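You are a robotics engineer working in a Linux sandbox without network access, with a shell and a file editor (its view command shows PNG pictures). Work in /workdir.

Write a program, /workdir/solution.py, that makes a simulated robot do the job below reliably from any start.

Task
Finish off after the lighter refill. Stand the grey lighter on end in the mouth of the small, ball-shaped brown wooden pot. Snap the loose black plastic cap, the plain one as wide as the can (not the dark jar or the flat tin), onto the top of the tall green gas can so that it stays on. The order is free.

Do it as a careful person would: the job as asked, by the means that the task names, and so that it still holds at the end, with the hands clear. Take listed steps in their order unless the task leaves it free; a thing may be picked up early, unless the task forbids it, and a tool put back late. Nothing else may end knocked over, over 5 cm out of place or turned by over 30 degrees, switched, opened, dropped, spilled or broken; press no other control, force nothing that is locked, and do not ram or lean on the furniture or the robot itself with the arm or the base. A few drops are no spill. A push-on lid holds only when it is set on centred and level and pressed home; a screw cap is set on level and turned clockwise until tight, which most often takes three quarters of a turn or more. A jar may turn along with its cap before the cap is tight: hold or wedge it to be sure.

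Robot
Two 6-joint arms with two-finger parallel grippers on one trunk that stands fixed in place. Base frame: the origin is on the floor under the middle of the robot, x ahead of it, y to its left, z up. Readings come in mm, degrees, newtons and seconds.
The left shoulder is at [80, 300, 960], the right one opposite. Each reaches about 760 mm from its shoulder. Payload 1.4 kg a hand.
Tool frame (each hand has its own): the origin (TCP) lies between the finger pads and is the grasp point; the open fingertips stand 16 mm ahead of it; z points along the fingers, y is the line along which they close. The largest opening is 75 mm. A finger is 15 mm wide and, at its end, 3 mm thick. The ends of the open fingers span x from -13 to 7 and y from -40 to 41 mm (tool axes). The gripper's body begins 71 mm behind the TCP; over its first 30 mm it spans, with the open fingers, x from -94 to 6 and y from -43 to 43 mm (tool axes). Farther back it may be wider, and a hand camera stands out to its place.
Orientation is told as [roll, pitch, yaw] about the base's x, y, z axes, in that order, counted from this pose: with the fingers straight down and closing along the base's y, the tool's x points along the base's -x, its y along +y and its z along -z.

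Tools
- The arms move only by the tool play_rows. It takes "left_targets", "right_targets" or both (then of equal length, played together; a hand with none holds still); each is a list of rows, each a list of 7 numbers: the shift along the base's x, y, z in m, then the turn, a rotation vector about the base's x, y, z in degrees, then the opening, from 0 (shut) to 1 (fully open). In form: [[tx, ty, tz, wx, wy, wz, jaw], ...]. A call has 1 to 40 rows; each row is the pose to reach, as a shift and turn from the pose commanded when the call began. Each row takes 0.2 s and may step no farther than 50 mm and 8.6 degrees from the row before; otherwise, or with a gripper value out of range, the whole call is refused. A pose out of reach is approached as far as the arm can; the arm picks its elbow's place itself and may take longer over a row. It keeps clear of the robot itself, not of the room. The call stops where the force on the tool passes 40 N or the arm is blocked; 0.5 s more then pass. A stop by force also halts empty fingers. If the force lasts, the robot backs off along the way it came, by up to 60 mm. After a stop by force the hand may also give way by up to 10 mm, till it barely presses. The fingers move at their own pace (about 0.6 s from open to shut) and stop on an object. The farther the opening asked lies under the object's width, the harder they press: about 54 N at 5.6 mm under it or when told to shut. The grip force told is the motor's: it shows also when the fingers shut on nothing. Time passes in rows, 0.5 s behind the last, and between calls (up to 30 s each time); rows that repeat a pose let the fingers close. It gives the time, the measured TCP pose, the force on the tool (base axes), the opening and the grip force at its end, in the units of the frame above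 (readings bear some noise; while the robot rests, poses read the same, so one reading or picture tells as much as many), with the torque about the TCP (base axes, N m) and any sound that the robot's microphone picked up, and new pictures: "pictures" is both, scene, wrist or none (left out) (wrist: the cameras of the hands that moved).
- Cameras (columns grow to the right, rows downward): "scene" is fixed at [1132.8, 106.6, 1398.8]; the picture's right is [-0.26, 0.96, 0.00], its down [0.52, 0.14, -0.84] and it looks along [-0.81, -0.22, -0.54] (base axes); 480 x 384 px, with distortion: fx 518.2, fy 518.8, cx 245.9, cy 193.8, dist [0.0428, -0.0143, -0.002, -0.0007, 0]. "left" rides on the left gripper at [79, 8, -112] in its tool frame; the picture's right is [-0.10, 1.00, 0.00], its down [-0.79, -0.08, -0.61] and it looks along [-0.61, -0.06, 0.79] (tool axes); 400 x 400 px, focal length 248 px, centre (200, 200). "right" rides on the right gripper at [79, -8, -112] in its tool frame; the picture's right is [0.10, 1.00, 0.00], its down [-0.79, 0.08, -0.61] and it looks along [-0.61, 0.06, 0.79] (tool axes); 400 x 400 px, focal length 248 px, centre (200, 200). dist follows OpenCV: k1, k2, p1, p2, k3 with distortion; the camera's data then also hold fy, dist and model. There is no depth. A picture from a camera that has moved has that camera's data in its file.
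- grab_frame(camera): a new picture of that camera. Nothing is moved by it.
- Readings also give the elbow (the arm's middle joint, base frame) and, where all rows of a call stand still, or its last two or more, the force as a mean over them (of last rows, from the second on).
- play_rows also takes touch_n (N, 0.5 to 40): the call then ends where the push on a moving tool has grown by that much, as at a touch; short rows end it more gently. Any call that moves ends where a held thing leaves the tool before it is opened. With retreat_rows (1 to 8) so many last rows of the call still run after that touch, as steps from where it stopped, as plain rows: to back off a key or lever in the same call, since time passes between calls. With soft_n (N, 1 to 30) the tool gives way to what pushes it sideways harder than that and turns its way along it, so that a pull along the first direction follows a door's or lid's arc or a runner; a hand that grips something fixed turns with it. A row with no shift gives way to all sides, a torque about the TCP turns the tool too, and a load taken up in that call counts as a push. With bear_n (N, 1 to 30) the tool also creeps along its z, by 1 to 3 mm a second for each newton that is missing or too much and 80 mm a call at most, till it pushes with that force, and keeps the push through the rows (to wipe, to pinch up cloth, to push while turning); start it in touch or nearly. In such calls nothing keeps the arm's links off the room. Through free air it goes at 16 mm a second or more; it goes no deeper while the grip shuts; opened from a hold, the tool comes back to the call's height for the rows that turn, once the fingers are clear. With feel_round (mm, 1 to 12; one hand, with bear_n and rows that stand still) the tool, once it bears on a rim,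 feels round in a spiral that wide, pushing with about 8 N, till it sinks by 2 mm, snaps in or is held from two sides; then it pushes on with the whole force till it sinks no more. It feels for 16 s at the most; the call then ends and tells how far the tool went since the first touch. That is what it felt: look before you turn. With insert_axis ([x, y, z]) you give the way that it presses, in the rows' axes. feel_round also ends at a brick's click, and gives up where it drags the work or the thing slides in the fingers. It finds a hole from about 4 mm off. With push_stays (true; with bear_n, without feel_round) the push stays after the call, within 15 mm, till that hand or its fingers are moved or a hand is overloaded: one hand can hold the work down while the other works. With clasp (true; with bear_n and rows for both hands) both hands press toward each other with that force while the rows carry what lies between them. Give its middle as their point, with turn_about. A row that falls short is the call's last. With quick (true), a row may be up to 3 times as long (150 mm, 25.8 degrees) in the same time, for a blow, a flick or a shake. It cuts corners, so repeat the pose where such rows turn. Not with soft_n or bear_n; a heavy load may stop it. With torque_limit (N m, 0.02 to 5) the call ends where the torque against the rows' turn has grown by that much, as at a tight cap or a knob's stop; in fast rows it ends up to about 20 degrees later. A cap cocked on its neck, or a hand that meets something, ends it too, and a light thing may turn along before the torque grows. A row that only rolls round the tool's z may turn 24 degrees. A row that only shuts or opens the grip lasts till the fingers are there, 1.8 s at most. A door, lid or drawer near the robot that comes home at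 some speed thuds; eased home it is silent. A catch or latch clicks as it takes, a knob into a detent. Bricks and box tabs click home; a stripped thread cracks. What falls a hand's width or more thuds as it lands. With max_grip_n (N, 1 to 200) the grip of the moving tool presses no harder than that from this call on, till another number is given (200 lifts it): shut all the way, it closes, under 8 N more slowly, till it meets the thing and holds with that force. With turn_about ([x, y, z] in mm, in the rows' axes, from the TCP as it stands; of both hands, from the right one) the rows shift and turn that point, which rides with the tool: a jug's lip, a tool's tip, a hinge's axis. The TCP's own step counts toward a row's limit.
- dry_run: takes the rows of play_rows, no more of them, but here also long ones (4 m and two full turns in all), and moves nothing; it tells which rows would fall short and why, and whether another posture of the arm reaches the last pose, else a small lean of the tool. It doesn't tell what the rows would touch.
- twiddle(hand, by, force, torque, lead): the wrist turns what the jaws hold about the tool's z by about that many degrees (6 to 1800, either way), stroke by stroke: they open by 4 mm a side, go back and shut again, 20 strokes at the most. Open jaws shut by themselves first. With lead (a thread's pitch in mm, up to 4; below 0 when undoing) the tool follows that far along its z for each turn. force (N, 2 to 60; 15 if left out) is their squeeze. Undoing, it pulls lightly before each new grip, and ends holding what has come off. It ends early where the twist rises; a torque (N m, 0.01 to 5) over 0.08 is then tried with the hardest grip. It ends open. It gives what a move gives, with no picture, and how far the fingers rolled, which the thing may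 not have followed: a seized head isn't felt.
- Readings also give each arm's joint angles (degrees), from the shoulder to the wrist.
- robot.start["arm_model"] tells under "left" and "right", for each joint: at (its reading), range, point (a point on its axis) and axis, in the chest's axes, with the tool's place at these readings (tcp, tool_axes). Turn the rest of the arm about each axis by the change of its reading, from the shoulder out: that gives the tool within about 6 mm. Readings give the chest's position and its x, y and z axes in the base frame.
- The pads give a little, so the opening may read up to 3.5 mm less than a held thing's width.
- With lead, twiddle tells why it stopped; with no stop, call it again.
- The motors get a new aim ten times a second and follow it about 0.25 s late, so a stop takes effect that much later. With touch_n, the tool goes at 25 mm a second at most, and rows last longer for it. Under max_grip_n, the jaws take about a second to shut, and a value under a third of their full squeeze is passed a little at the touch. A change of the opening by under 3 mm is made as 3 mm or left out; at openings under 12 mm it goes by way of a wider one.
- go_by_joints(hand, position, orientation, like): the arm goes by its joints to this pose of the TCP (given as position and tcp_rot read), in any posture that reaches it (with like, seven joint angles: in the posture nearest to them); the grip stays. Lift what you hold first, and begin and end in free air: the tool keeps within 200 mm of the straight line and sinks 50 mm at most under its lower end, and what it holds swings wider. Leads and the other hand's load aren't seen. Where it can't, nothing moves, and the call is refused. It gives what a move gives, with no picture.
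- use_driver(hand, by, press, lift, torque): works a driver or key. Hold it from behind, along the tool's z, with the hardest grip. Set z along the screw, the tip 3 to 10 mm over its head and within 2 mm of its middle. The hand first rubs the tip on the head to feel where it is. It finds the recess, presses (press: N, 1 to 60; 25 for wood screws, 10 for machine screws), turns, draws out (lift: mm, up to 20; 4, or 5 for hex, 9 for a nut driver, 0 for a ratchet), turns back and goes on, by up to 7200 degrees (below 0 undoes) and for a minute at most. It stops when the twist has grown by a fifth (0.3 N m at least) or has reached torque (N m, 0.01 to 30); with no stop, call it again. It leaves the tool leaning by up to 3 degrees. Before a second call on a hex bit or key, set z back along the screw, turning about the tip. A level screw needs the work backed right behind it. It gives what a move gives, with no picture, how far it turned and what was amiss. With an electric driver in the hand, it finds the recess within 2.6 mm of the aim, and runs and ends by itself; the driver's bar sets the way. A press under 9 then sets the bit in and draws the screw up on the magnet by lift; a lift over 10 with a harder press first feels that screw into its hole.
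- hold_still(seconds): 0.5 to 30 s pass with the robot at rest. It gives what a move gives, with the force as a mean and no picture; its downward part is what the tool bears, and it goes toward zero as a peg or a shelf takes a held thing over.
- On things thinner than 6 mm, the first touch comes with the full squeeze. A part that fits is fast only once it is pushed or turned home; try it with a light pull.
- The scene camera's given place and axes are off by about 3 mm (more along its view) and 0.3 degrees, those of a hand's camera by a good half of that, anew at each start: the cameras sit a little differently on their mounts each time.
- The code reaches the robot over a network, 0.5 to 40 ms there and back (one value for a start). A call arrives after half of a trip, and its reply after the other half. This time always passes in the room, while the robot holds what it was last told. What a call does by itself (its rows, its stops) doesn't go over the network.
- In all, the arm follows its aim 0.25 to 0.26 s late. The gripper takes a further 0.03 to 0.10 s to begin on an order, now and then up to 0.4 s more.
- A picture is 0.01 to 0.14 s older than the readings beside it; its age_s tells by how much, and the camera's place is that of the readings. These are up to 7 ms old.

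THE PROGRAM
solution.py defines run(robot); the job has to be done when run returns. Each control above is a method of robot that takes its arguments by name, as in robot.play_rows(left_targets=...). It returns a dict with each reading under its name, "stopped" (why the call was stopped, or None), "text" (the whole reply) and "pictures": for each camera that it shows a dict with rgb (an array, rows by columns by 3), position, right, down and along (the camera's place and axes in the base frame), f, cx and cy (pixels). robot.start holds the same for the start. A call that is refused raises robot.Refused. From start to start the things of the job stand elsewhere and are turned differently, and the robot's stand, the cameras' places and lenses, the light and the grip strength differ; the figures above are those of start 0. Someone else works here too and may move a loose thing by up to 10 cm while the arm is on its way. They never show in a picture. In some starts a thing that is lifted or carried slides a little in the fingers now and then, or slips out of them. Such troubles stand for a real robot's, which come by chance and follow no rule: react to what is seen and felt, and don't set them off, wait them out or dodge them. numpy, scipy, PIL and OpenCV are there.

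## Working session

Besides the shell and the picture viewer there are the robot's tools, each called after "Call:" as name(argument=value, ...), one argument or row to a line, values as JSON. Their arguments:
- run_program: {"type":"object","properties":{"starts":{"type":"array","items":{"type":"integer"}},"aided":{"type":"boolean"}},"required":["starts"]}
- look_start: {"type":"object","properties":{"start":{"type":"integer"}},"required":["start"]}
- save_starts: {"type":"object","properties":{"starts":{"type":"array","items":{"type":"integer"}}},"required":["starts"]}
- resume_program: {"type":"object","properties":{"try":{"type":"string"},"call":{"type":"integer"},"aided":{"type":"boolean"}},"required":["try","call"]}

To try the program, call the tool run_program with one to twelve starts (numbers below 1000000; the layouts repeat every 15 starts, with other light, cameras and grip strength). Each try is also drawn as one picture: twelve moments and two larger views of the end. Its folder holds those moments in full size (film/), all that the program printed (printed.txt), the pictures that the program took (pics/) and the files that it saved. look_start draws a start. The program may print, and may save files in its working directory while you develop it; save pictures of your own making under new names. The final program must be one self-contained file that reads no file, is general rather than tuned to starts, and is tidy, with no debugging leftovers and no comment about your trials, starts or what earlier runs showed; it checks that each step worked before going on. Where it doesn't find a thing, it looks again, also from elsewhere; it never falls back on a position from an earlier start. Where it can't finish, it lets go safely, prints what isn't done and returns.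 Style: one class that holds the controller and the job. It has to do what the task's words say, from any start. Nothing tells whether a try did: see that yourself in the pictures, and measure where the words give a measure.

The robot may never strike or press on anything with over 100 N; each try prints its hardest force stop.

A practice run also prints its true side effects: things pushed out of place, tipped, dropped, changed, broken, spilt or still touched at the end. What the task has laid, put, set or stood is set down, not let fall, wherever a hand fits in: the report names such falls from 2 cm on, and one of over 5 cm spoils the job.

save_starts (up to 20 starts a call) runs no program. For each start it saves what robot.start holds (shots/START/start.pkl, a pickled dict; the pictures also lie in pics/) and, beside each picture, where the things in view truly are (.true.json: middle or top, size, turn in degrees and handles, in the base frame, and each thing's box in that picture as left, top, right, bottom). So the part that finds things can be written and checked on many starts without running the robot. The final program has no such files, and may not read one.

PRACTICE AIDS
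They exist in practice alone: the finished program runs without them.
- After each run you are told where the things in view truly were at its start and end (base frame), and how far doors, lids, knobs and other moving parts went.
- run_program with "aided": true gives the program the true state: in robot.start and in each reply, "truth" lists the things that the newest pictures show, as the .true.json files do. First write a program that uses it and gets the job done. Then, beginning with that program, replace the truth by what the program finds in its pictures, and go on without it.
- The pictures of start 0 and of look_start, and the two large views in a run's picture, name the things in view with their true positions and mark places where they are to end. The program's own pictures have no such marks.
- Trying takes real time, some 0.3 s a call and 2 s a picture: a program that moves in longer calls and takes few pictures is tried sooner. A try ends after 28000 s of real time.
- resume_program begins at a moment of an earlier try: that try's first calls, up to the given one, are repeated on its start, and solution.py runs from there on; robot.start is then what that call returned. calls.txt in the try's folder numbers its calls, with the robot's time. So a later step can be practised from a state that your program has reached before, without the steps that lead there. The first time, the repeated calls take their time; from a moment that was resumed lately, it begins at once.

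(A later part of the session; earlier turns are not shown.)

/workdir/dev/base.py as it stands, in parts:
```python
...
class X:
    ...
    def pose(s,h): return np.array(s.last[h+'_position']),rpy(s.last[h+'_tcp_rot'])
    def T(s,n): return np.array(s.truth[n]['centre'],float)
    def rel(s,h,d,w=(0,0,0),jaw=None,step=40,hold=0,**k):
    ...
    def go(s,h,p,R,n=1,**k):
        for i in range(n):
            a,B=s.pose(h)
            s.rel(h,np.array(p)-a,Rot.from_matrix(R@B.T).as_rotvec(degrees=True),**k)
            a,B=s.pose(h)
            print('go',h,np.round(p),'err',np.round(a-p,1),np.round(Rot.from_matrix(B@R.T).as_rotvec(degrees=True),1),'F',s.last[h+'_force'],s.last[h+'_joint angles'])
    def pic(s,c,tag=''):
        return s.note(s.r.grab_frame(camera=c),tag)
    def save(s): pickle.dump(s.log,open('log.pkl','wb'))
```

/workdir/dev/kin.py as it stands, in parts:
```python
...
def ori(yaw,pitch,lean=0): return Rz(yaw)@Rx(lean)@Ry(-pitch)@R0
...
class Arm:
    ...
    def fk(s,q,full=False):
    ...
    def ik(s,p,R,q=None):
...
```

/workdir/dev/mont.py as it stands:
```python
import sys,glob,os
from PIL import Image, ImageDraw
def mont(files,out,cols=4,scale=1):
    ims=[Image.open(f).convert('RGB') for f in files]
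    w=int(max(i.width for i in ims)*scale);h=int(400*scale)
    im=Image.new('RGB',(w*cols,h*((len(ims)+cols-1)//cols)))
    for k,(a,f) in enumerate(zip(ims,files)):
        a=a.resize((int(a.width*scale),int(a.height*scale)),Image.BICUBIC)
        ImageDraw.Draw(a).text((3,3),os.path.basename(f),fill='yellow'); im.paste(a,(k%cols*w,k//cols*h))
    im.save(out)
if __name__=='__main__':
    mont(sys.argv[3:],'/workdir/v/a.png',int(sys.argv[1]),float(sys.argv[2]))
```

```bash
cd /workdir/dev; cat > ov.py <<'E'
from kin import *
import sys,cv2
log=pickle.load(open(sys.argv[1],'rb'))
def proj(p,X):
    R=np.array([p['right'],p['down'],p['along']]); Y=(X-p['position'])@R.T
    return Y[:,:2]/Y[:,2:]*p['f']+[p['cx'],p['cy']],Y[:,2]
a=np.linspace(0,2*np.pi,60)
def circ(c,r,z): return np.c_[c[0]+r*np.cos(a),c[1]+r*np.sin(a),a*0+z]
ims=[]
for tag,o in log[1:]:
    if o.get('pictures') and 'right' in o['pictures']:
        p=o['pictures']['right']; im=cv2.resize(p['rgb'][:200,:,::-1],None,fx=1.6,fy=1.6,interpolation=cv2.INTER_CUBIC)
        for X in (circ((499,113),26.5,761),circ((499,113),26.5,930),circ((600,-50),27,760),circ((600,-50),27,796),circ((635,-175),28,784),circ((635,-175),16,808),np.array([[438,41.5,768],[518,48.5,768]])):
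            u,z=proj(p,X)
            if z.min()>10: cv2.polylines(im,[((u+.0)*1.6*16).astype(np.int32)],False,(0,255,255),1,cv2.LINE_AA,4)
        ims.append(im)
cv2.imwrite('../v/a.png',np.vstack([np.hstack(ims[i:i+3]) for i in range(0,12,3)]))
E
python3 ov.py ../runs/004_start3/log.pkl
```

```text
(no output)
```

View /workdir/v/a.png

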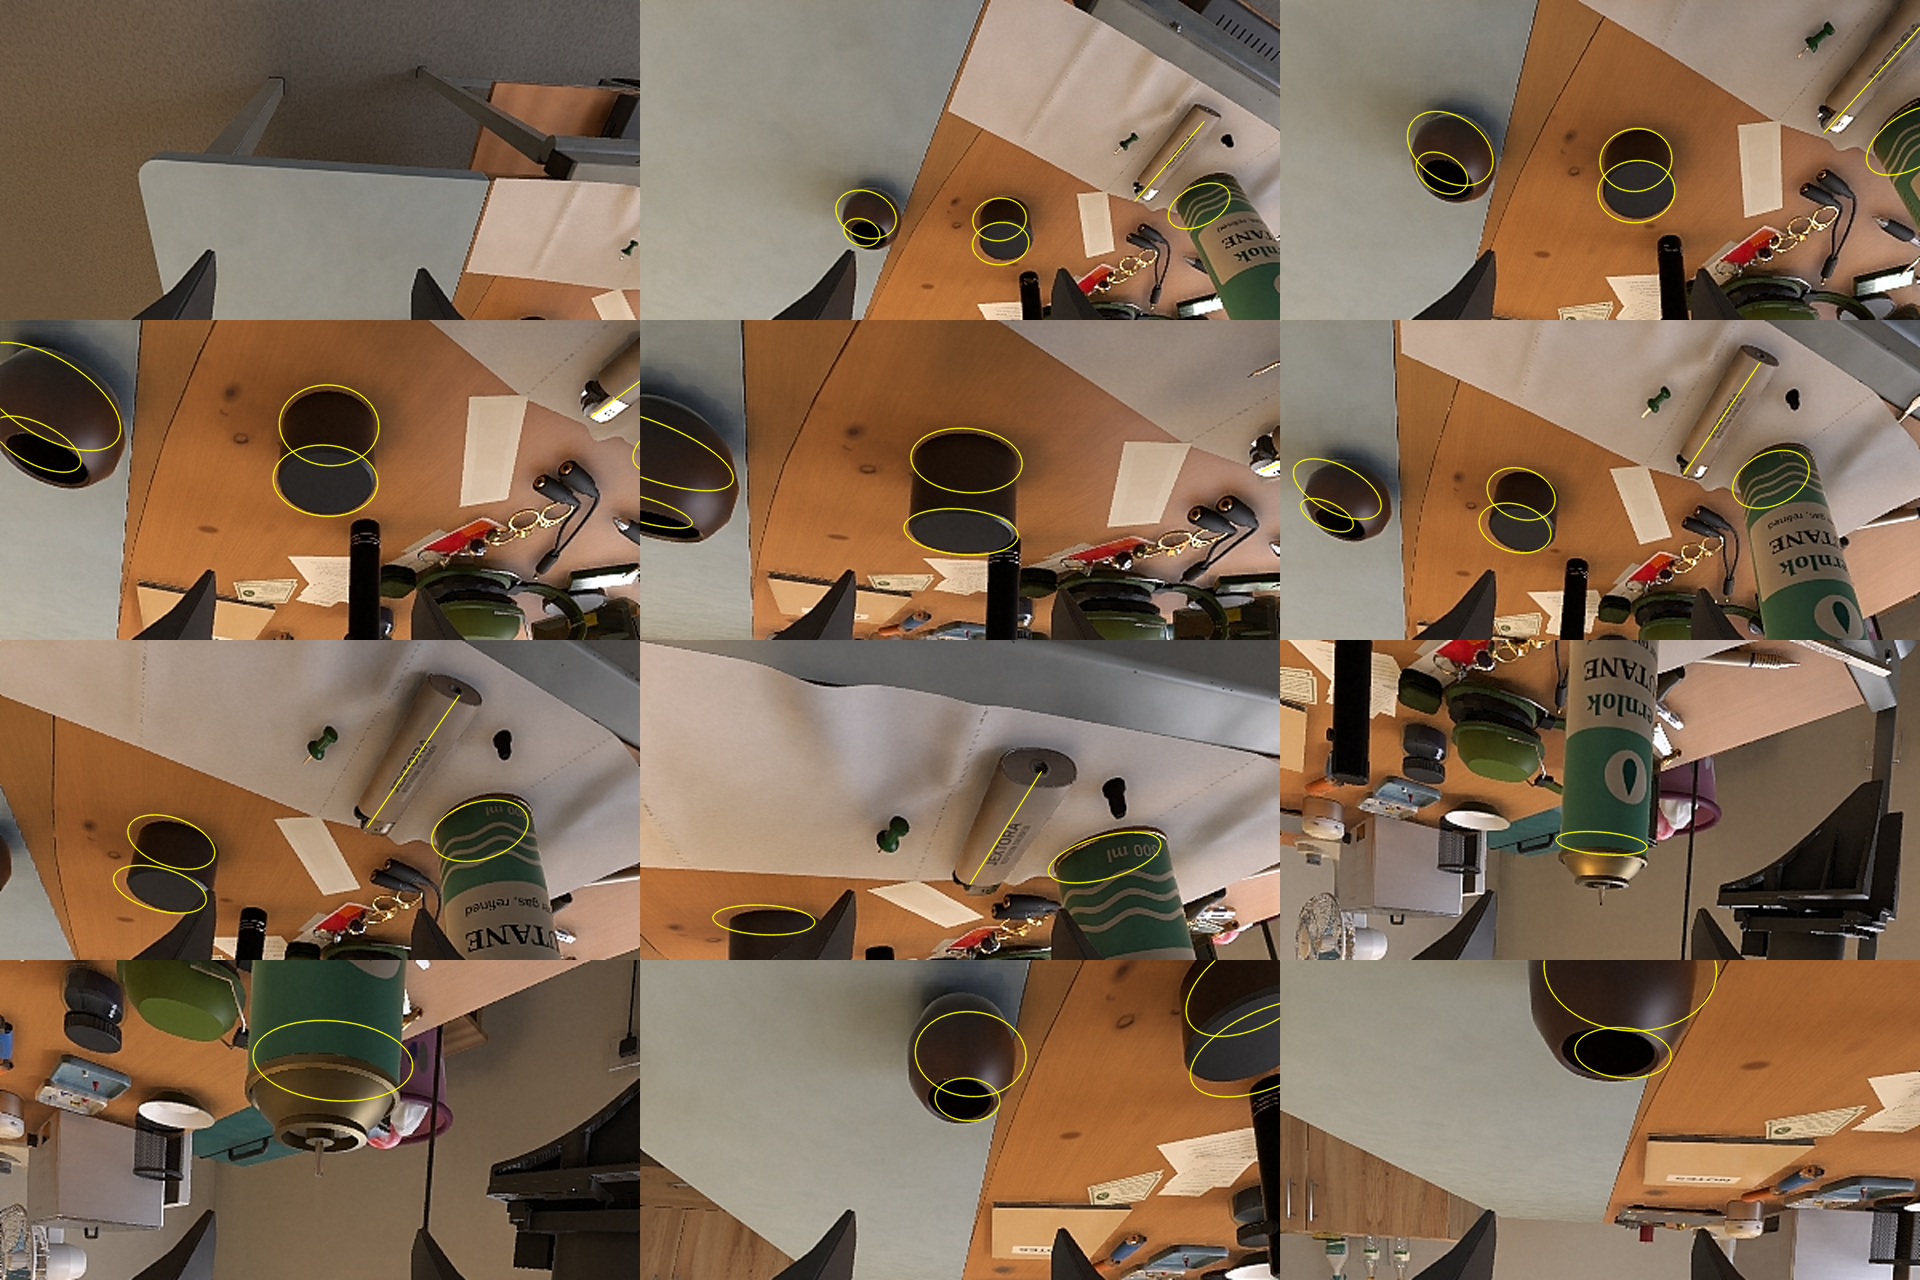

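```bash
cd /workdir; python3 -c "
from PIL import Image
im=Image.new('RGB',(1800,1200))
d='runs/004_start3/pics/'
for k,(n,b) in enumerate([('084',(135,20,265,150)),('016',(135,40,265,170)),('089',(135,0,265,130)),('075',(180,50,310,180)),('071',(190,5,320,135)),('093',(140,0,270,130))]):
    im.paste(Image.open(d+n+'_right.png').crop(b).resize((600,600),Image.LANCZOS).point(lambda v:255*(v/255)**.7),(k%3*600,k//3*600))
im.save('v/a.png')
"
```

```text
(no output)
```

View /workdir/v/a.png

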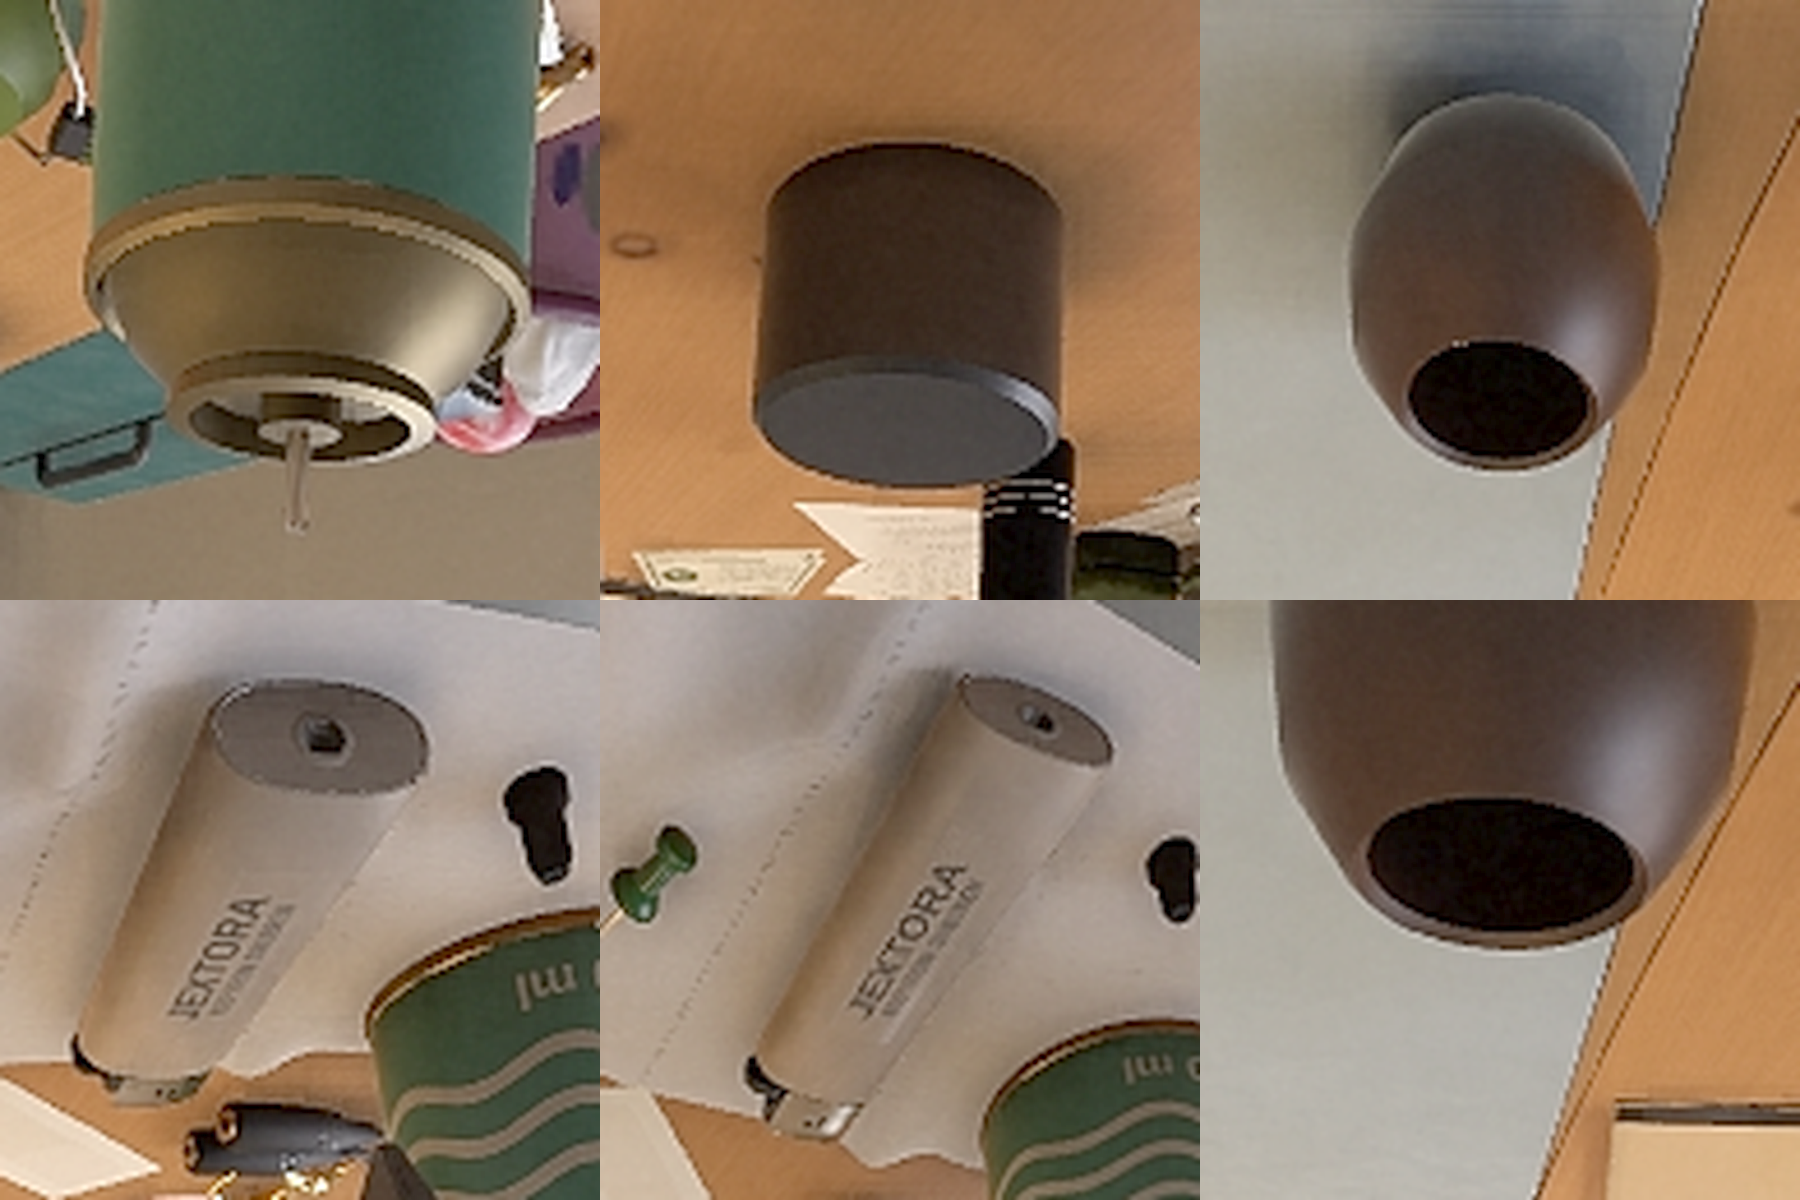

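```bash
cd /workdir; cat > dev/e2.py <<'E'
def run(robot):
    x=X(robot)
    L=x.T('pocket lighter'); C=x.T('butane can'); P=x.T('small wooden pot'); K=C+[101,-163,0];K[2]=778
    h='right'
    x.go(h,[330,-130,950],ori(0,0),2)
    x.go('left',[370,200,1030],ori(-40,20),1)
    x.go('left',[360,-10,1000],ori(-90,50),2); x.pic('left')
    for j in (.72,.5,.3,0):
        x.rel(h,[0,0,0],jaw=j,hold=3); x.pic(h); print(x.last['right_grip_width'])
    x.pic('left')
    x.rel(h,[0,0,0],jaw=1,hold=3)
    x.go(h,[330,-130,950],ori(60,0),2); x.pic('left')
    x.go('left',[370,200,1030],ori(-40,20),1)
    x.go('left',[330,300,950],ori(0,0),1)
    x.go(h,K+[-40,-20,90],ori(25,50),2); x.pic(h)
    x.go(h,K+[0,0,40],ori(25,50),2); x.pic(h)
    x.go(h,K+[0,0,8],ori(25,50),3); x.pic(h)
    x.rel(h,[0,0,0],jaw=0,hold=6,max_grip_n=25); x.pic(h); print(x.last['right_grip_width'],x.last['right_grip_force'],x.truth['can cap'])
    x.go(h,K+[0,0,60],ori(25,50),1); x.pic(h);print(x.pose(h)[0],x.truth['can cap'])
    x.go(h,K+[-80,0,220],ori(30,50),1); x.pic(h);print(x.pose(h)[0],x.truth['can cap'])
    x.go(h,C+[0,0,135],ori(43,50),2); x.pic(h);print(x.pose(h)[0],x.truth['can cap'])
    for i in range(4):
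        d=x.T('butane can')-x.T('can cap'); d[2]=-8
        x.rel(h,d); x.pic(h); print(x.pose(h)[0],x.truth['can cap'],x.last['right_force'])
    for i in range(12):
        o=x.rel(h,[0,0,-4]); print(x.pose(h)[0],x.T('can cap'),x.truth['can cap']['tilt'],x.T('butane can'),x.last['right_force'],o['stopped'],[l for l in o['text'].split('\n') if 'sound' in l or 'hear' in l or 'click' in l])
        if i%3==2:x.pic(h)
        if o['stopped']: break
    print(o['text'])
    x.pic(h); x.pic('scene')
    x.rel(h,[0,0,10]); x.rel(h,[0,0,0],jaw=1,hold=4); x.pic(h)
    x.rel(h,[-50,-50,30]); x.pic(h); print(x.truth['can cap'],x.truth['butane can'])
    x.save()
E
cat dev/kin.py dev/base.py dev/e2.py > solution.py
```

```text
(no output)
```

Call:
run_program(
  starts=[4],
  aided=true,
)

```text
start 4: the program ran to its end; ended at 54 s after 71 calls; force stops 0; side effects: none; picture: runs/005_start4/film.png
truly, at the start (base frame, mm): pocket lighter middle [478.0, 45.0, 768.0], turned -85.0 degrees; small wooden pot middle [501.0, -195.0, 784.0], turned -97.0 degrees; butane can middle [499.0, 113.0, 857.0], turned -75.0 degrees; square file middle [433.0, 267.0, 763.0], turned -65.0 degrees; mechanical pencil middle [499.0, 219.0, 764.0], turned -48.0 degrees; steel micro spatula middle [465.0, 155.0, 762.0], turned 6.0 degrees; stubby screwdriver middle [562.0, 221.0, 770.0], turned 14.0 degrees; ballpoint pen middle [566.0, 215.0, 765.0], turned -94.0 degrees; clipper lever middle [604.0, 291.0, 767.0], turned to -0.0 degrees (shut 0.0, open 360.0); nail clipper middle [605.0, 293.0, 765.0], turned -109.0 degrees; brass spacer middle [618.0, 331.0, 764.0], turned 16.0 degrees; thick filling nozzle middle [450.0, 78.0, 767.0], turned 0.0 degrees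; chewing gum pack middle [617.0, 234.0, 764.0], turned -39.0 degrees; splitter lead middle [580.0, 142.0, 764.0]; splitter lead middle [588.0, 138.0, 764.0]; splitter socket middle [552.0, 97.0, 765.0], turned 82.0 degrees
truly, at the end (base frame, mm): pocket lighter middle [479.0, 46.0, 768.0], turned -85.0 degrees; small wooden pot middle [501.0, -195.0, 784.0], turned -97.0 degrees; butane can middle [500.0, 112.0, 857.0], turned -73.0 degrees; can cap middle [500.0, 112.0, 960.0], turned 18.0 degrees; paper tissue strip middle [480.0, 26.0, 761.0], its own corners [[427.0, -143.0, 760.0], [523.0, -143.0, 760.0], [546.0, 195.0, 770.0], [441.0, 180.0, 764.0]], 100% lying open; splitter socket middle [552.0, 97.0, 765.0], turned 82.0 degrees; splitter socket middle [565.0, 95.0, 765.0], turned 88.0 degrees; square file middle [433.0, 267.0, 763.0], turned -65.0 degrees; wrapped plaster middle [569.0, 40.0, 760.0], its own corners [[546.0, -1.0, 760.0], [611.0, 59.0, 760.0], [611.0, 59.0, 760.0], [531.0, 23.0, 761.0]], 100% lying open; thin gold ring middle [583.0, 118.0, 762.0], turned 19.0 degrees; torch tail cap middle [665.0, 17.0, 872.0], turned -90.0 degrees; splitter lead middle [580.0, 142.0, 764.0]; splitter lead middle [588.0, 138.0, 764.0]; mechanical pencil middle [499.0, 219.0, 764.0], turned -48.0 degrees; gold cluster ring middle [599.0, 108.0, 763.0], turned 53.0 degrees; torch button middle [665.0, 4.0, 853.0], slid to -0.0 (shut 0.0, open 2.0)
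truly, parts that move: clipper lever turns from 0 (shut) to 360 (open) degrees: -0 at the start, -0 to -0 on the way, -0 at the end; torch button slides from 0 (shut) to 2 (open) mm: -0 at the start, -0 to -0 on the way, -0 at the end; spark wheel turns from 0 (shut) to 360 (open) degrees: 0 at the start, 0 to 0 on the way, 0 at the end; valve stem slides from 0 (shut) to 2 (open) mm: -0 at the start, -0 to -0 on the way, -0 at the end
 7.7, 2.1]
[497.3 113.7 968.9] {'name': 'can cap', 'centre': [500.0, 113.0, 961.0], 'size': [54.0, 54.0, 36.0], 'yaw': 19.0, 'tilt': 1, 'foot_top_z': [942.0, 979.0]} [5.0, 4.9, 1.8]
[498.9 115.7 968.3] {'name': 'can cap', 'centre': [502.0, 115.0, 961.0], 'size': [54.0, 54.0, 36.0], 'yaw': 19.0, 'tilt': 1, 'foot_top_z': [942.0, 979.0]} [4.8, 4.2, 3.1]
[499.6 116.5 968.3] {'name': 'can cap', 'centre': [503.0, 116.0, 961.0], 'size': [54.0, 54.0, 36.0], 'yaw': 19.0, 'tilt': 2, 'foot_top_z': [942.0, 980.0]} [2.7, 1.6, 3.7]
[501.4 117.5 969. ] [505. 118. 962.] 3 [502. 116. 857.] [7.4, 7.7, 5.0] None []
[502.3 119.5 969.1] [506. 119. 962.] 4 [503. 117. 858.] [4.4, 4.7, 4.9] None []
[504.  121.5 969.6] [508. 121. 963.] 4 [504. 118. 858.] [4.3, 3.0, 4.4] None []
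[505.4 122.7 970. ] [509. 122. 964.] 5 [505. 119. 858.] [4.5, 3.1, 6.0] None []
[506.  123.3 970.3] [510. 123. 964.] 6 [506. 119. 858.] [3.8, 4.5, 6.0] None []
[507.8 123.7 970.7] [511. 124. 965.] 7 [507. 120. 858.] [5.9, 6.4, 6.8] None []
[508.3 125.8 970.7] [513. 125. 965.] 7 [507. 121. 859.] [3.2, 2.3, 6.5] None []
[509.6 127.5 971.3] [514. 127. 966.] 8 [508. 122. 859.] [2.7, 1.3, 5.9] None []
[510.9 128.6 971.1] [515. 128. 966.] 8 [509. 122. 859.] [3.0, 1.8, 7.8] None []
[511.5 129.3 971.2] [516. 129. 967.] 8 [510. 123. 859.] [2.2, 2.1, 7.7] None []
[513.  130.9 971.5] [518. 130. 967.] 9 [510. 123. 859.] [-0.1, -1.7, 7.4] None []
[514.  131.3 970.5] [518. 131. 966.] 7 [511. 124. 859.] [0.1, -0.6, 7.2] None []
t: 50.0
left_position: [332.0, 299.9, 952.7]
left_tcp_rot: [-0.2, -0.2, 0.0]
left_force: [0.4, 0.5, 1.8]
left_wrist_torque: [-0.01, 0.0, -0.03]
left_grip_width: 75.1
left_grip_force: 0.0
left_joint angles: [-0.1, 9.7, 0.0, 100.2, 69.9, 89.8, -0.1]
left_elbow: [125.2, 300.0, 1219.9]
right_position: [514.0, 131.3, 970.5]
right_tcp_rot: [0.1, -60.5, 43.0]
right_force: [0.1, -0.6, 7.2]
right_wrist_torque: [-0.07, 0.05, 0.0]
right_grip_width: 52.7
right_grip_force: 28.0
right_joint angles: [43.6, 39.8, 0.0, 72.0, 7.7, 90.5, 0.3]
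right_elbow: [196.8, -169.0, 1162.9]
right joints allow a turn about the tool's z of: [120.0, -120.0]
chest position: [0.0, -0.0, 959.9]
chest axes: [[1.0, 0.0, 0.0001], [0.0, 1.0, 0.0], [-0.0001, 0.0, 1.0]]
{'name': 'can cap', 'centre': [500.0, 112.0, 960.0], 'size': [54.0, 54.0, 36.0], 'yaw': 18.0, 'tilt': 0, 'foot_top_z': [942.0, 978.0]} {'name': 'butane can', 'centre': [500.0, 112.0, 857.0], 'size': [53.0, 53.0, 192.0], 'yaw': -73.0, 'tilt': 0, 'foot_top_z': [761.0, 953.0]}
```

```bash
cd /workdir; grep -v "^go" runs/005_start4/printed.txt | head -12 | cut -c1-220; python3 dev/mont.py 5 .95 $(ls runs/005_start4/pics/*.png | tail -n +4 | head -20)
```

```text
54.1
38.1
23.1
0.0
45.2 21.7 {'name': 'can cap', 'centre': [602.0, -53.0, 778.0], 'size': [54.0, 54.0, 36.0], 'yaw': 1.0, 'tilt': 0, 'foot_top_z': [760.0, 796.0]}
[594.5 -52.5 820. ] {'name': 'can cap', 'centre': [598.0, -55.0, 814.0], 'size': [54.0, 54.0, 36.0], 'yaw': 1.0, 'tilt': 2, 'foot_top_z': [795.0, 833.0]}
[ 525.8  -51.4 1001.1] {'name': 'can cap', 'centre': [528.0, -52.0, 996.0], 'size': [54.0, 54.0, 36.0], 'yaw': 5.0, 'tilt': 1, 'foot_top_z': [977.0, 1014.0]}
[498.6 114.5 990.8] {'name': 'can cap', 'centre': [502.0, 115.0, 983.0], 'size': [54.0, 54.0, 36.0], 'yaw': 19.0, 'tilt': 1, 'foot_top_z': [965.0, 1002.0]}
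[495.9 112.4 973.8] {'name': 'can cap', 'centre': [499.0, 112.0, 965.0], 'size': [54.0, 54.0, 36.0], 'yaw': 19.0, 'tilt': 2, 'foot_top_z': [946.0, 984.0]} [8.6, 7.7, 2.1]
[497.3 113.7 968.9] {'name': 'can cap', 'centre': [500.0, 113.0, 961.0], 'size': [54.0, 54.0, 36.0], 'yaw': 19.0, 'tilt': 1, 'foot_top_z': [942.0, 979.0]} [5.0, 4.9, 1.8]
[498.9 115.7 968.3] {'name': 'can cap', 'centre': [502.0, 115.0, 961.0], 'size': [54.0, 54.0, 36.0], 'yaw': 19.0, 'tilt': 1, 'foot_top_z': [942.0, 979.0]} [4.8, 4.2, 3.1]
[499.6 116.5 968.3] {'name': 'can cap', 'centre': [503.0, 116.0, 961.0], 'size': [54.0, 54.0, 36.0], 'yaw': 19.0, 'tilt': 2, 'foot_top_z': [942.0, 980.0]} [2.7, 1.6, 3.7]
```

View /workdir/v/a.png

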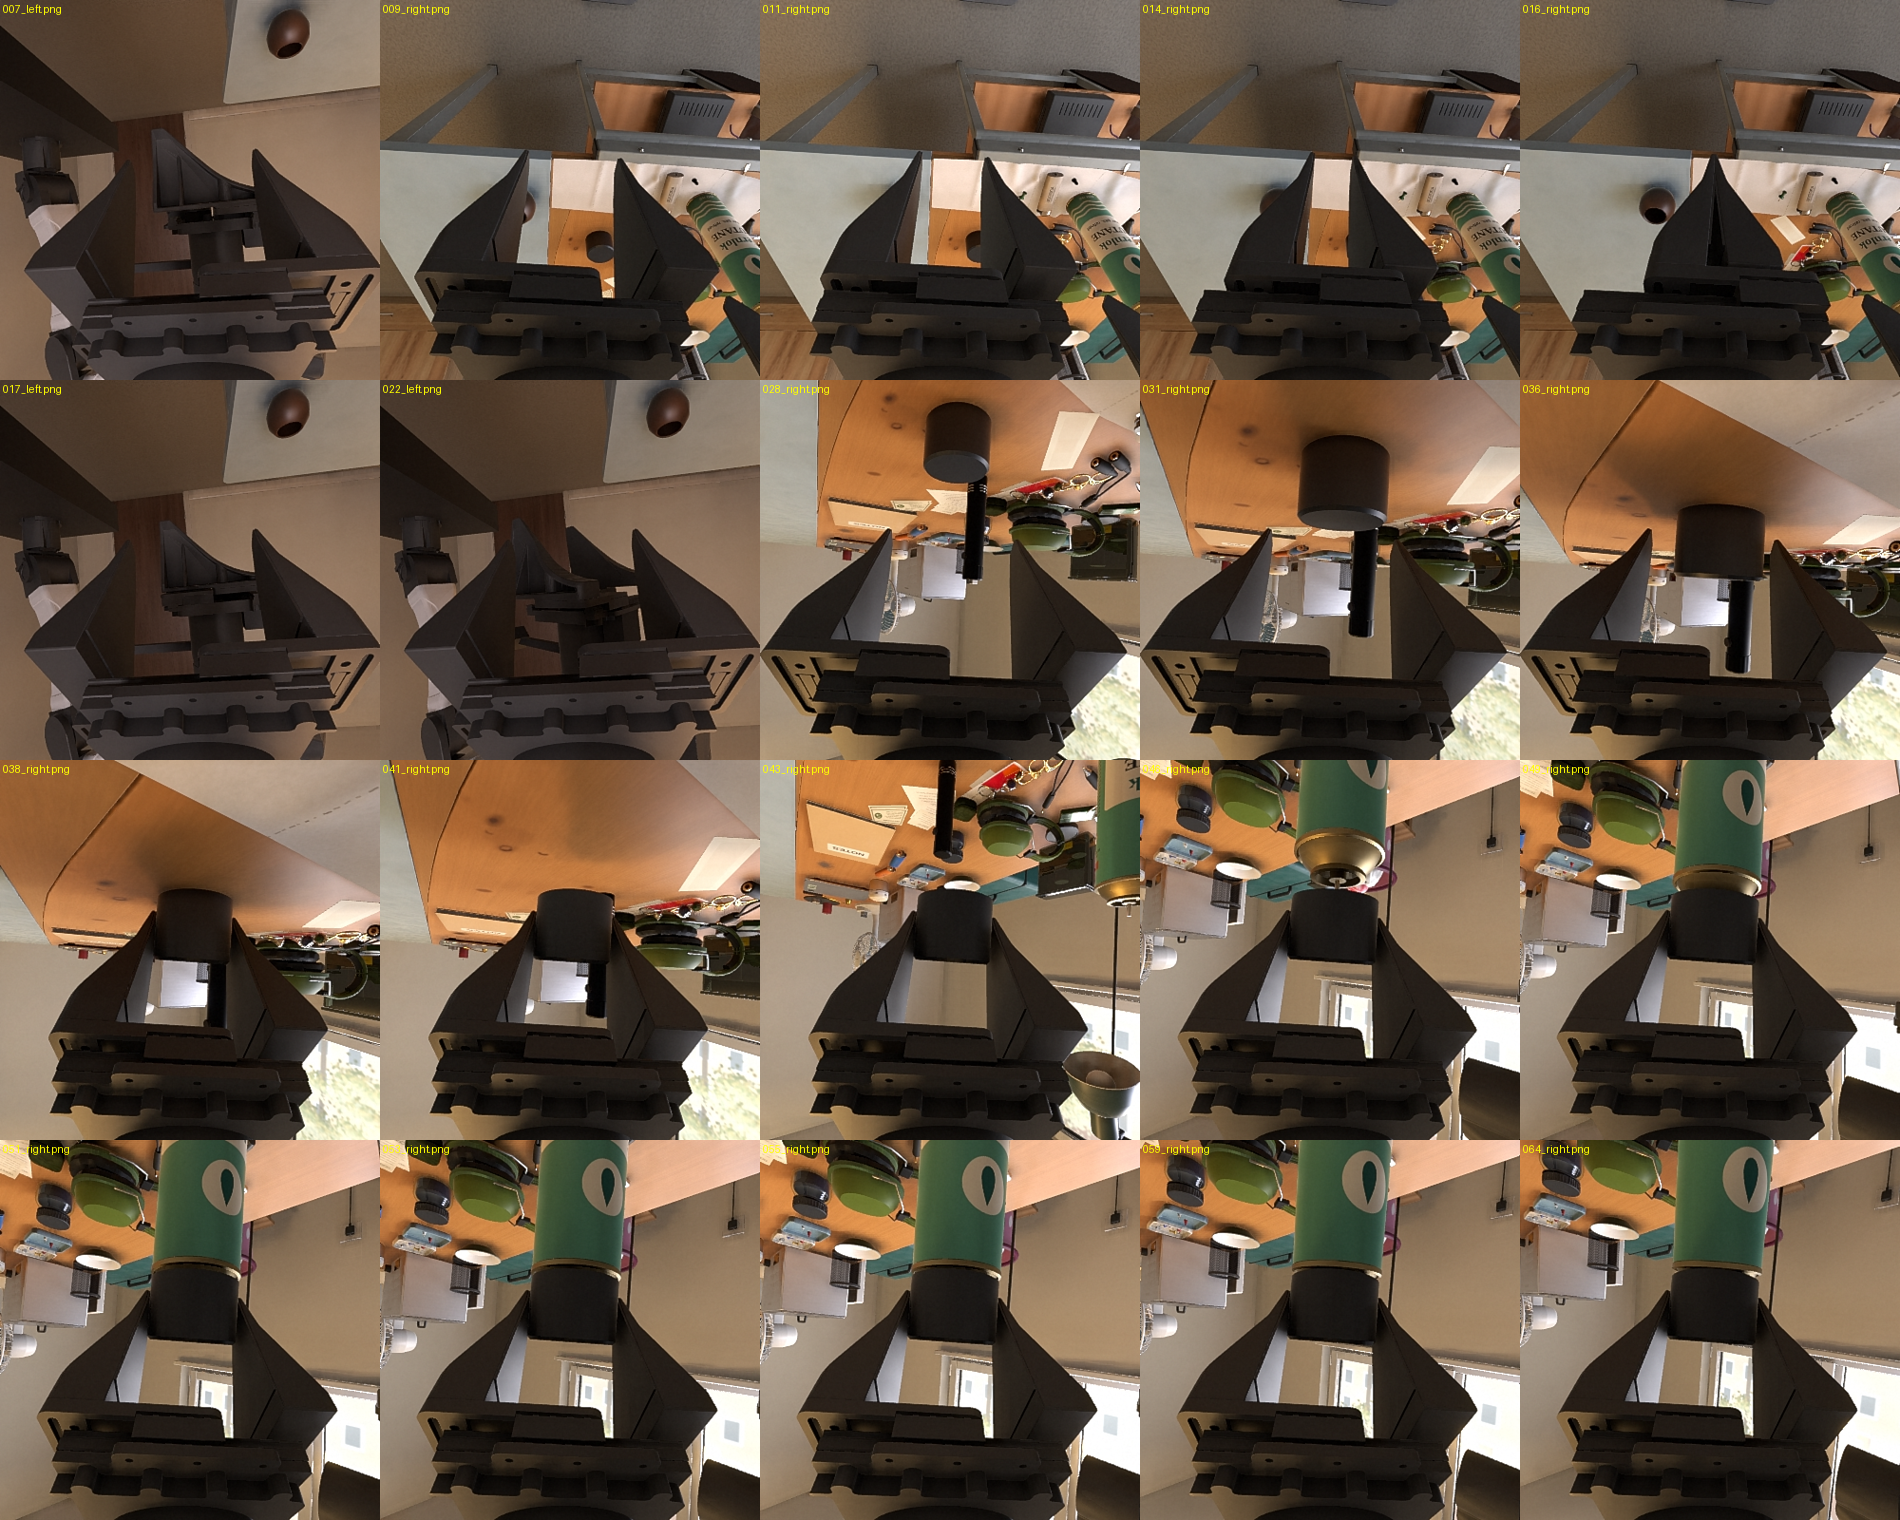

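```bash
cd /workdir/dev; tail -32 ../runs/005_start4/calls.txt | head -4 | cut -c1-250; cat > st.py <<'E'
from kin import *
np.set_printoptions(precision=2,suppress=True,linewidth=200)
log=pickle.load(open('../runs/005_start4/log.pkl','rb'))
A=Arm(log[0][1],'right'); k=[0,1,3,4,5,6]
L=[o for t,o in log if 'taken' not in o]
def tq(o):
    q=np.array(o['right_joint angles'])[k]; a,B,P,Ax=A.fk(q,True)
    J=np.r_[np.cross(Ax,a-P).T/1000,Ax.T]
    return q,J.T@np.r_[o['right_force'],o['right_wrist_torque']],a,B
print([(o['t'],o['right_grip_width'],o['right_grip_force']) for o in L[-28:]])
S=L[-16:-3]
q0,t0,a0,B0=tq(S[0]); print(a0,S[0]['right_position'])
for i,o in enumerate(S):
    q,t,a,B=tq(o); qc,e=A.ik(a0+[0,0,-4*i],B0,q0)
    print(qc-q,t)
print([ (np.round(tq(o)[1],2)) for o in L[20:30]])
E
python3 st.py; cd ..;python3 -c "
from PIL import Image
im=Image.new('RGB',(1800,1200))
d='runs/005_start4/pics/'
import glob
fs=sorted(glob.glob(d+'*right.png'))
for k,(n,b) in enumerate([(d+'007_left.png',(145,120,285,260)),(d+'017_left.png',(145,120,285,260)),(d+'038_right.png',(135,100,275,240)),(d+'051_right.png',(135,100,275,240)),(fs[-2],(135,100,275,240)),(fs[-1],(135,70,275,210))]):
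    im.paste(Image.open(n).crop(b).resize((600,600),Image.LANCZOS).point(lambda v:255*(v/255)**.55),(k%3*600,k//3*600))
im.save('v/a.png')
"
```

```text
40 38.2 s grab_frame
41 38.9 s play_rows
42 38.9 s grab_frame
43 39.6 s play_rows
[(27.0, 75.1, 0.1), (27.8, 75.1, 0.0), (28.5, 75.1, 0.1), (29.2, 75.1, 0.0), (32.6, 45.2, 21.7), (33.5, 45.2, 21.3), (35.3, 45.2, 21.6), (36.8, 45.2, 21.2), (38.1, 52.0, 29.9), (38.9, 52.4, 28.0), (39.6, 52.7, 27.1), (40.4, 52.7, 28.2), (41.2, 52.7, 27.7), (41.9, 52.7, 27.8), (42.6, 52.7, 28.1), (43.4, 52.7, 28.4), (44.1, 52.7, 28.0), (44.9, 52.7, 27.8), (45.6, 52.7, 27.8), (46.4, 52.7, 27.6), (47.1, 52.7, 28.1), (47.8, 52.7, 28.0), (48.6, 52.7, 27.6), (49.3, 52.7, 27.8), (50.0, 52.7, 28.0), (50.8, 52.7, 28.3), (52.6, 74.5, 0.0), (53.5, 74.5, 0.0)]
[499.48 117.16 968.06] [499.6, 116.5, 968.3]
[0. 0. 0. 0. 0. 0.] [-0.4  -2.06 -2.04 -1.08  0.09 -0.03]
[0.1  0.25 0.01 0.54 0.   0.  ] [ 0.31 -2.64 -3.92 -2.54 -0.11  0.05]
[0.   0.42 0.33 0.86 0.   0.  ] [ 0.2  -2.6  -3.05 -1.73 -0.04  0.04]
[-0.   0.5  0.7  1.3 -0.   0. ] [-0.47 -2.47 -2.76 -1.57  0.12 -0.04]
[-0.    0.69  0.65  1.96 -0.   -0.  ] [-0.48 -3.36 -3.43 -1.82  0.1  -0.04]
[-0.    1.1   0.58  2.42 -0.   -0.  ] [ 0.44 -3.29 -3.46 -1.83 -0.14  0.01]
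[ 0.1   1.33  0.79  2.49 -0.   -0.  ] [ 0.37 -3.71 -4.32 -2.41 -0.1   0.03]
[-0.    1.46  0.87  2.96 -0.   -0.  ] [-0.29 -3.67 -3.36 -1.63  0.04 -0.02]
[-0.1   1.61  1.14  3.45 -0.1  -0.  ] [-0.52 -3.34 -2.92 -1.37  0.11 -0.07]
[-0.1   1.78  1.28  3.74 -0.1  -0.  ] [-0.46 -4.47 -3.85 -1.79  0.1  -0.02]
[-0.1   1.95  1.6   3.64 -0.1  -0.  ] [ 0.05 -4.43 -3.75 -1.73 -0.04 -0.04]
[-0.1   2.16  1.58  4.37 -0.1  -0.  ] [-0.72 -4.29 -2.79 -0.98  0.18 -0.04]
[-0.    2.36  1.66  4.59 -0.1  -0.  ] [-0.32 -4.28 -3.   -1.21  0.1  -0.04]
[array([-0.22, -1.17, -1.36, -0.66,  0.08,  0.03]), array([ 0.17, -0.94, -2.01, -1.07, -0.03,  0.04]), array([-0.23, -0.57, -0.11,  0.06,  0.08,  0.01]), array([-0.61,  1.9 ,  1.86,  0.88,  0.16, -0.06]), array([-0.08,  0.88, -0.59, -0.81,  0.09,  0.02]), array([ 0.41,  1.38,  3.02,  2.46, -0.16,  0.01]), array([-0.05,  0.62,  1.2 ,  0.97,  0.01,  0.03]), array([-0.18, -0.96, -2.86, -2.43,  0.05, -0.03]), array([ 0.12, -0.95, -2.01, -1.57, -0.06, -0.03]), array([-0.11, -1.7 , -2.42, -1.62,  0.  , -0.02])]
```

View /workdir/v/a.png

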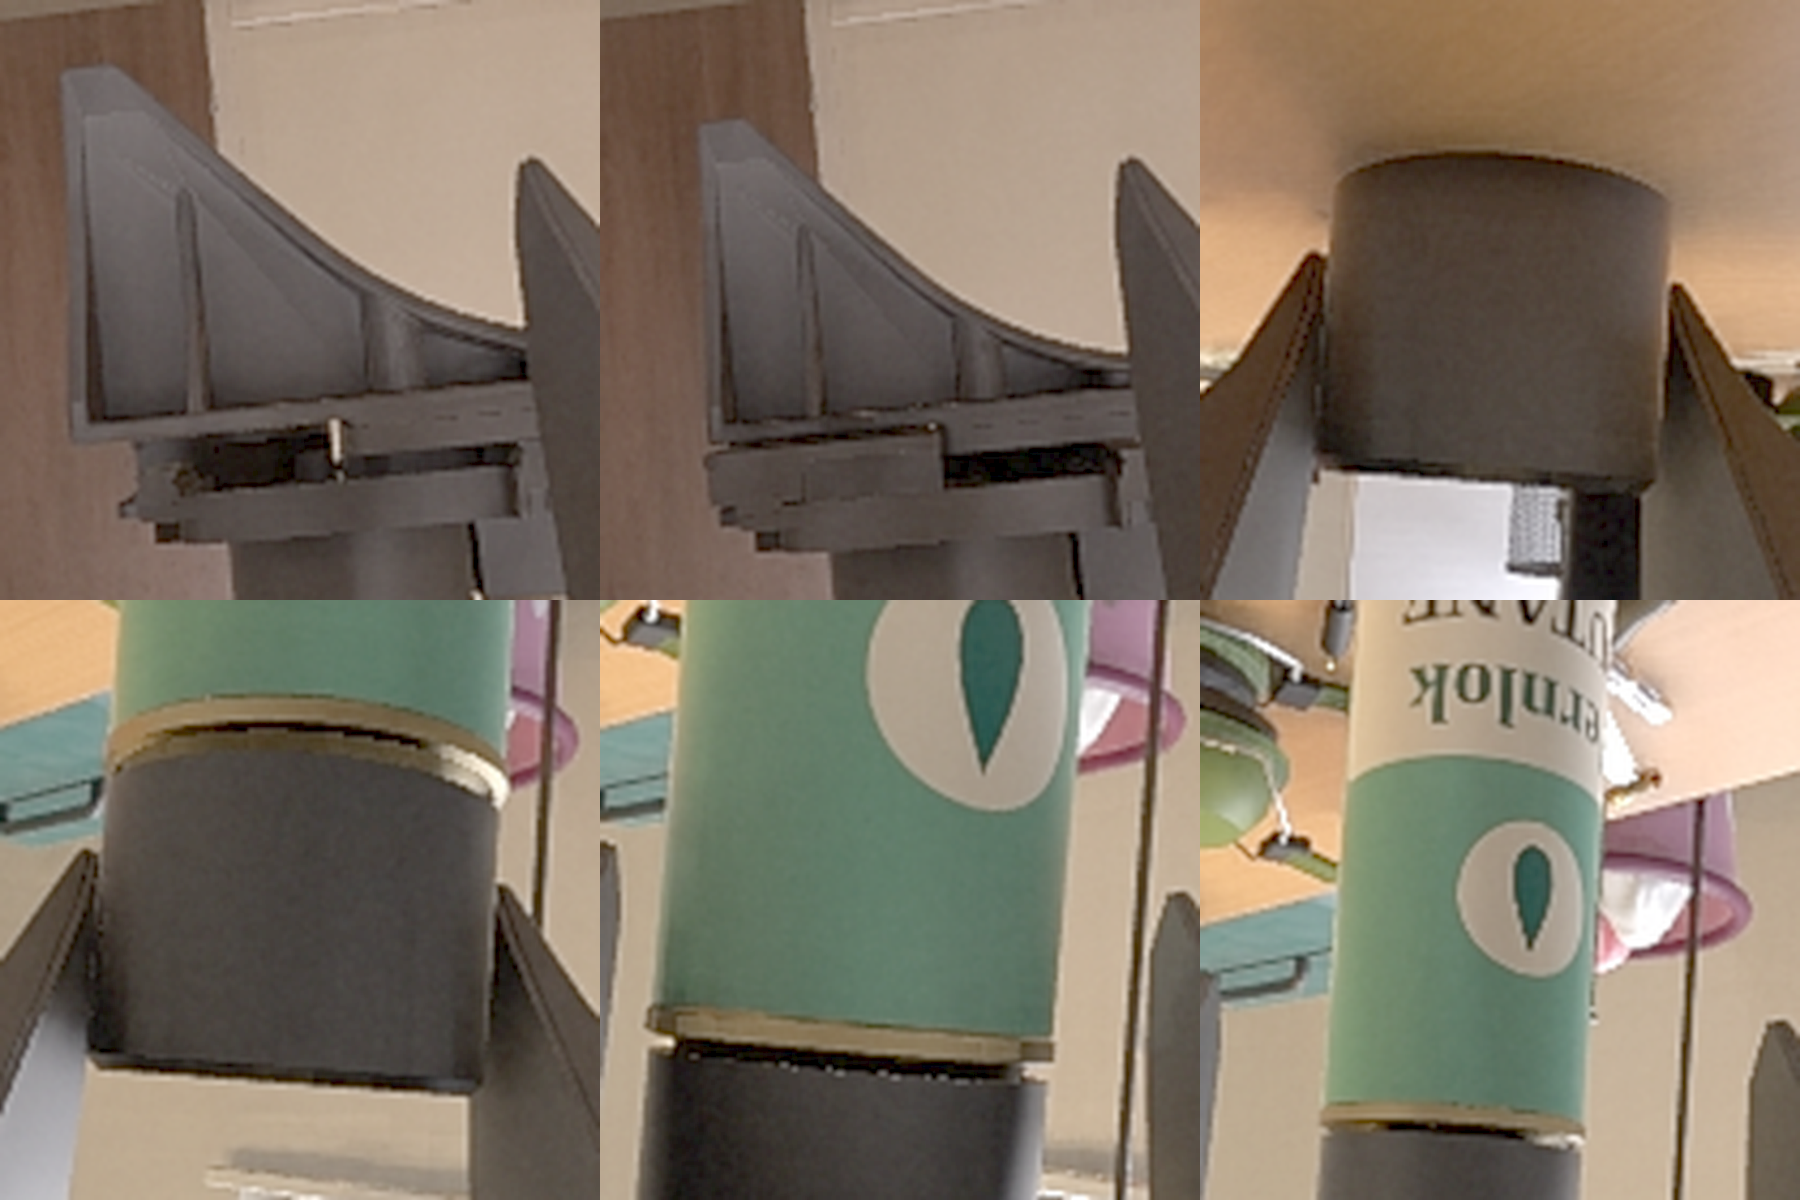

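```bash
cd /workdir; cat >> dev/base.py <<'E'
    def q(s,h): return np.array(s.last[h+'_joint angles'])[[0,1,3,4,5,6]]
    def extra(s):
        return [l for l in s.last['text'].split('\n') if not l.startswith(('left_','right_','chest','t:')) and 'joints allow' not in l]
KP=np.array([80,80,80,10,10,10.])
def press(x,h,Fs,tip=(4,0,16)):
    A=x.arm[h]; q0=x.q(h); a0,B0,P,Ax=A.fk(q0,True); c=a0+B0@tip
    J=np.cross(Ax,c-P)/1000
    pa,pB=a0,B0; r0=x.pose(h)[0]
    for F in Fs:
        dq=np.degrees(J@[0,0,-F]/KP); a,B=A.fk(q0+dq)
        o=x.rel(h,a-pa,Rot.from_matrix(B@pB.T).as_rotvec(degrees=True),step=10); pa,pB=a,B
        print(F,np.round(a-a0),np.round(x.pose(h)[0]-r0,1),x.last[h+'_tcp_rot'],x.last[h+'_force'],x.T('can cap'),x.truth['can cap']['tilt'],x.T('butane can'),x.extra())
        if o['stopped']: break
E
cat > dev/e3.py <<'E'
def run(robot):
    x=X(robot)
    x.truth.setdefault('butane can',{'centre':[500,112,857]})
    C=x.T('butane can')
    x.rel('right',[-60,-150,30])
    h='left'
    R=ori(-23,20)
    x.go(h,[380,170,1030],R,1,jaw=0); x.pic(h)
    T=np.array([C[0],C[1],978])-R@[4,0,16]
    x.go(h,T+[0,0,15],R,2); x.pic(h)
    x.go(h,T+[0,0,3],R,2); x.pic(h)
    x.go(h,T+[0,0,-1],R,1); x.pic(h)
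    press(x,h,[2,4,6,8,10,12,14,16,18,20,23,26,29,32,25,18,10,5,0]); x.pic(h)
    x.rel(h,[0,0,20]); x.pic('right'); print(x.truth['can cap'])
    x.save()
E
cat dev/kin.py dev/base.py dev/e3.py > solution.py; tail -3 runs/005_start4/calls.txt
```

```text
69 52.6 s grab_frame
70 53.5 s play_rows
71 53.5 s grab_frame
```

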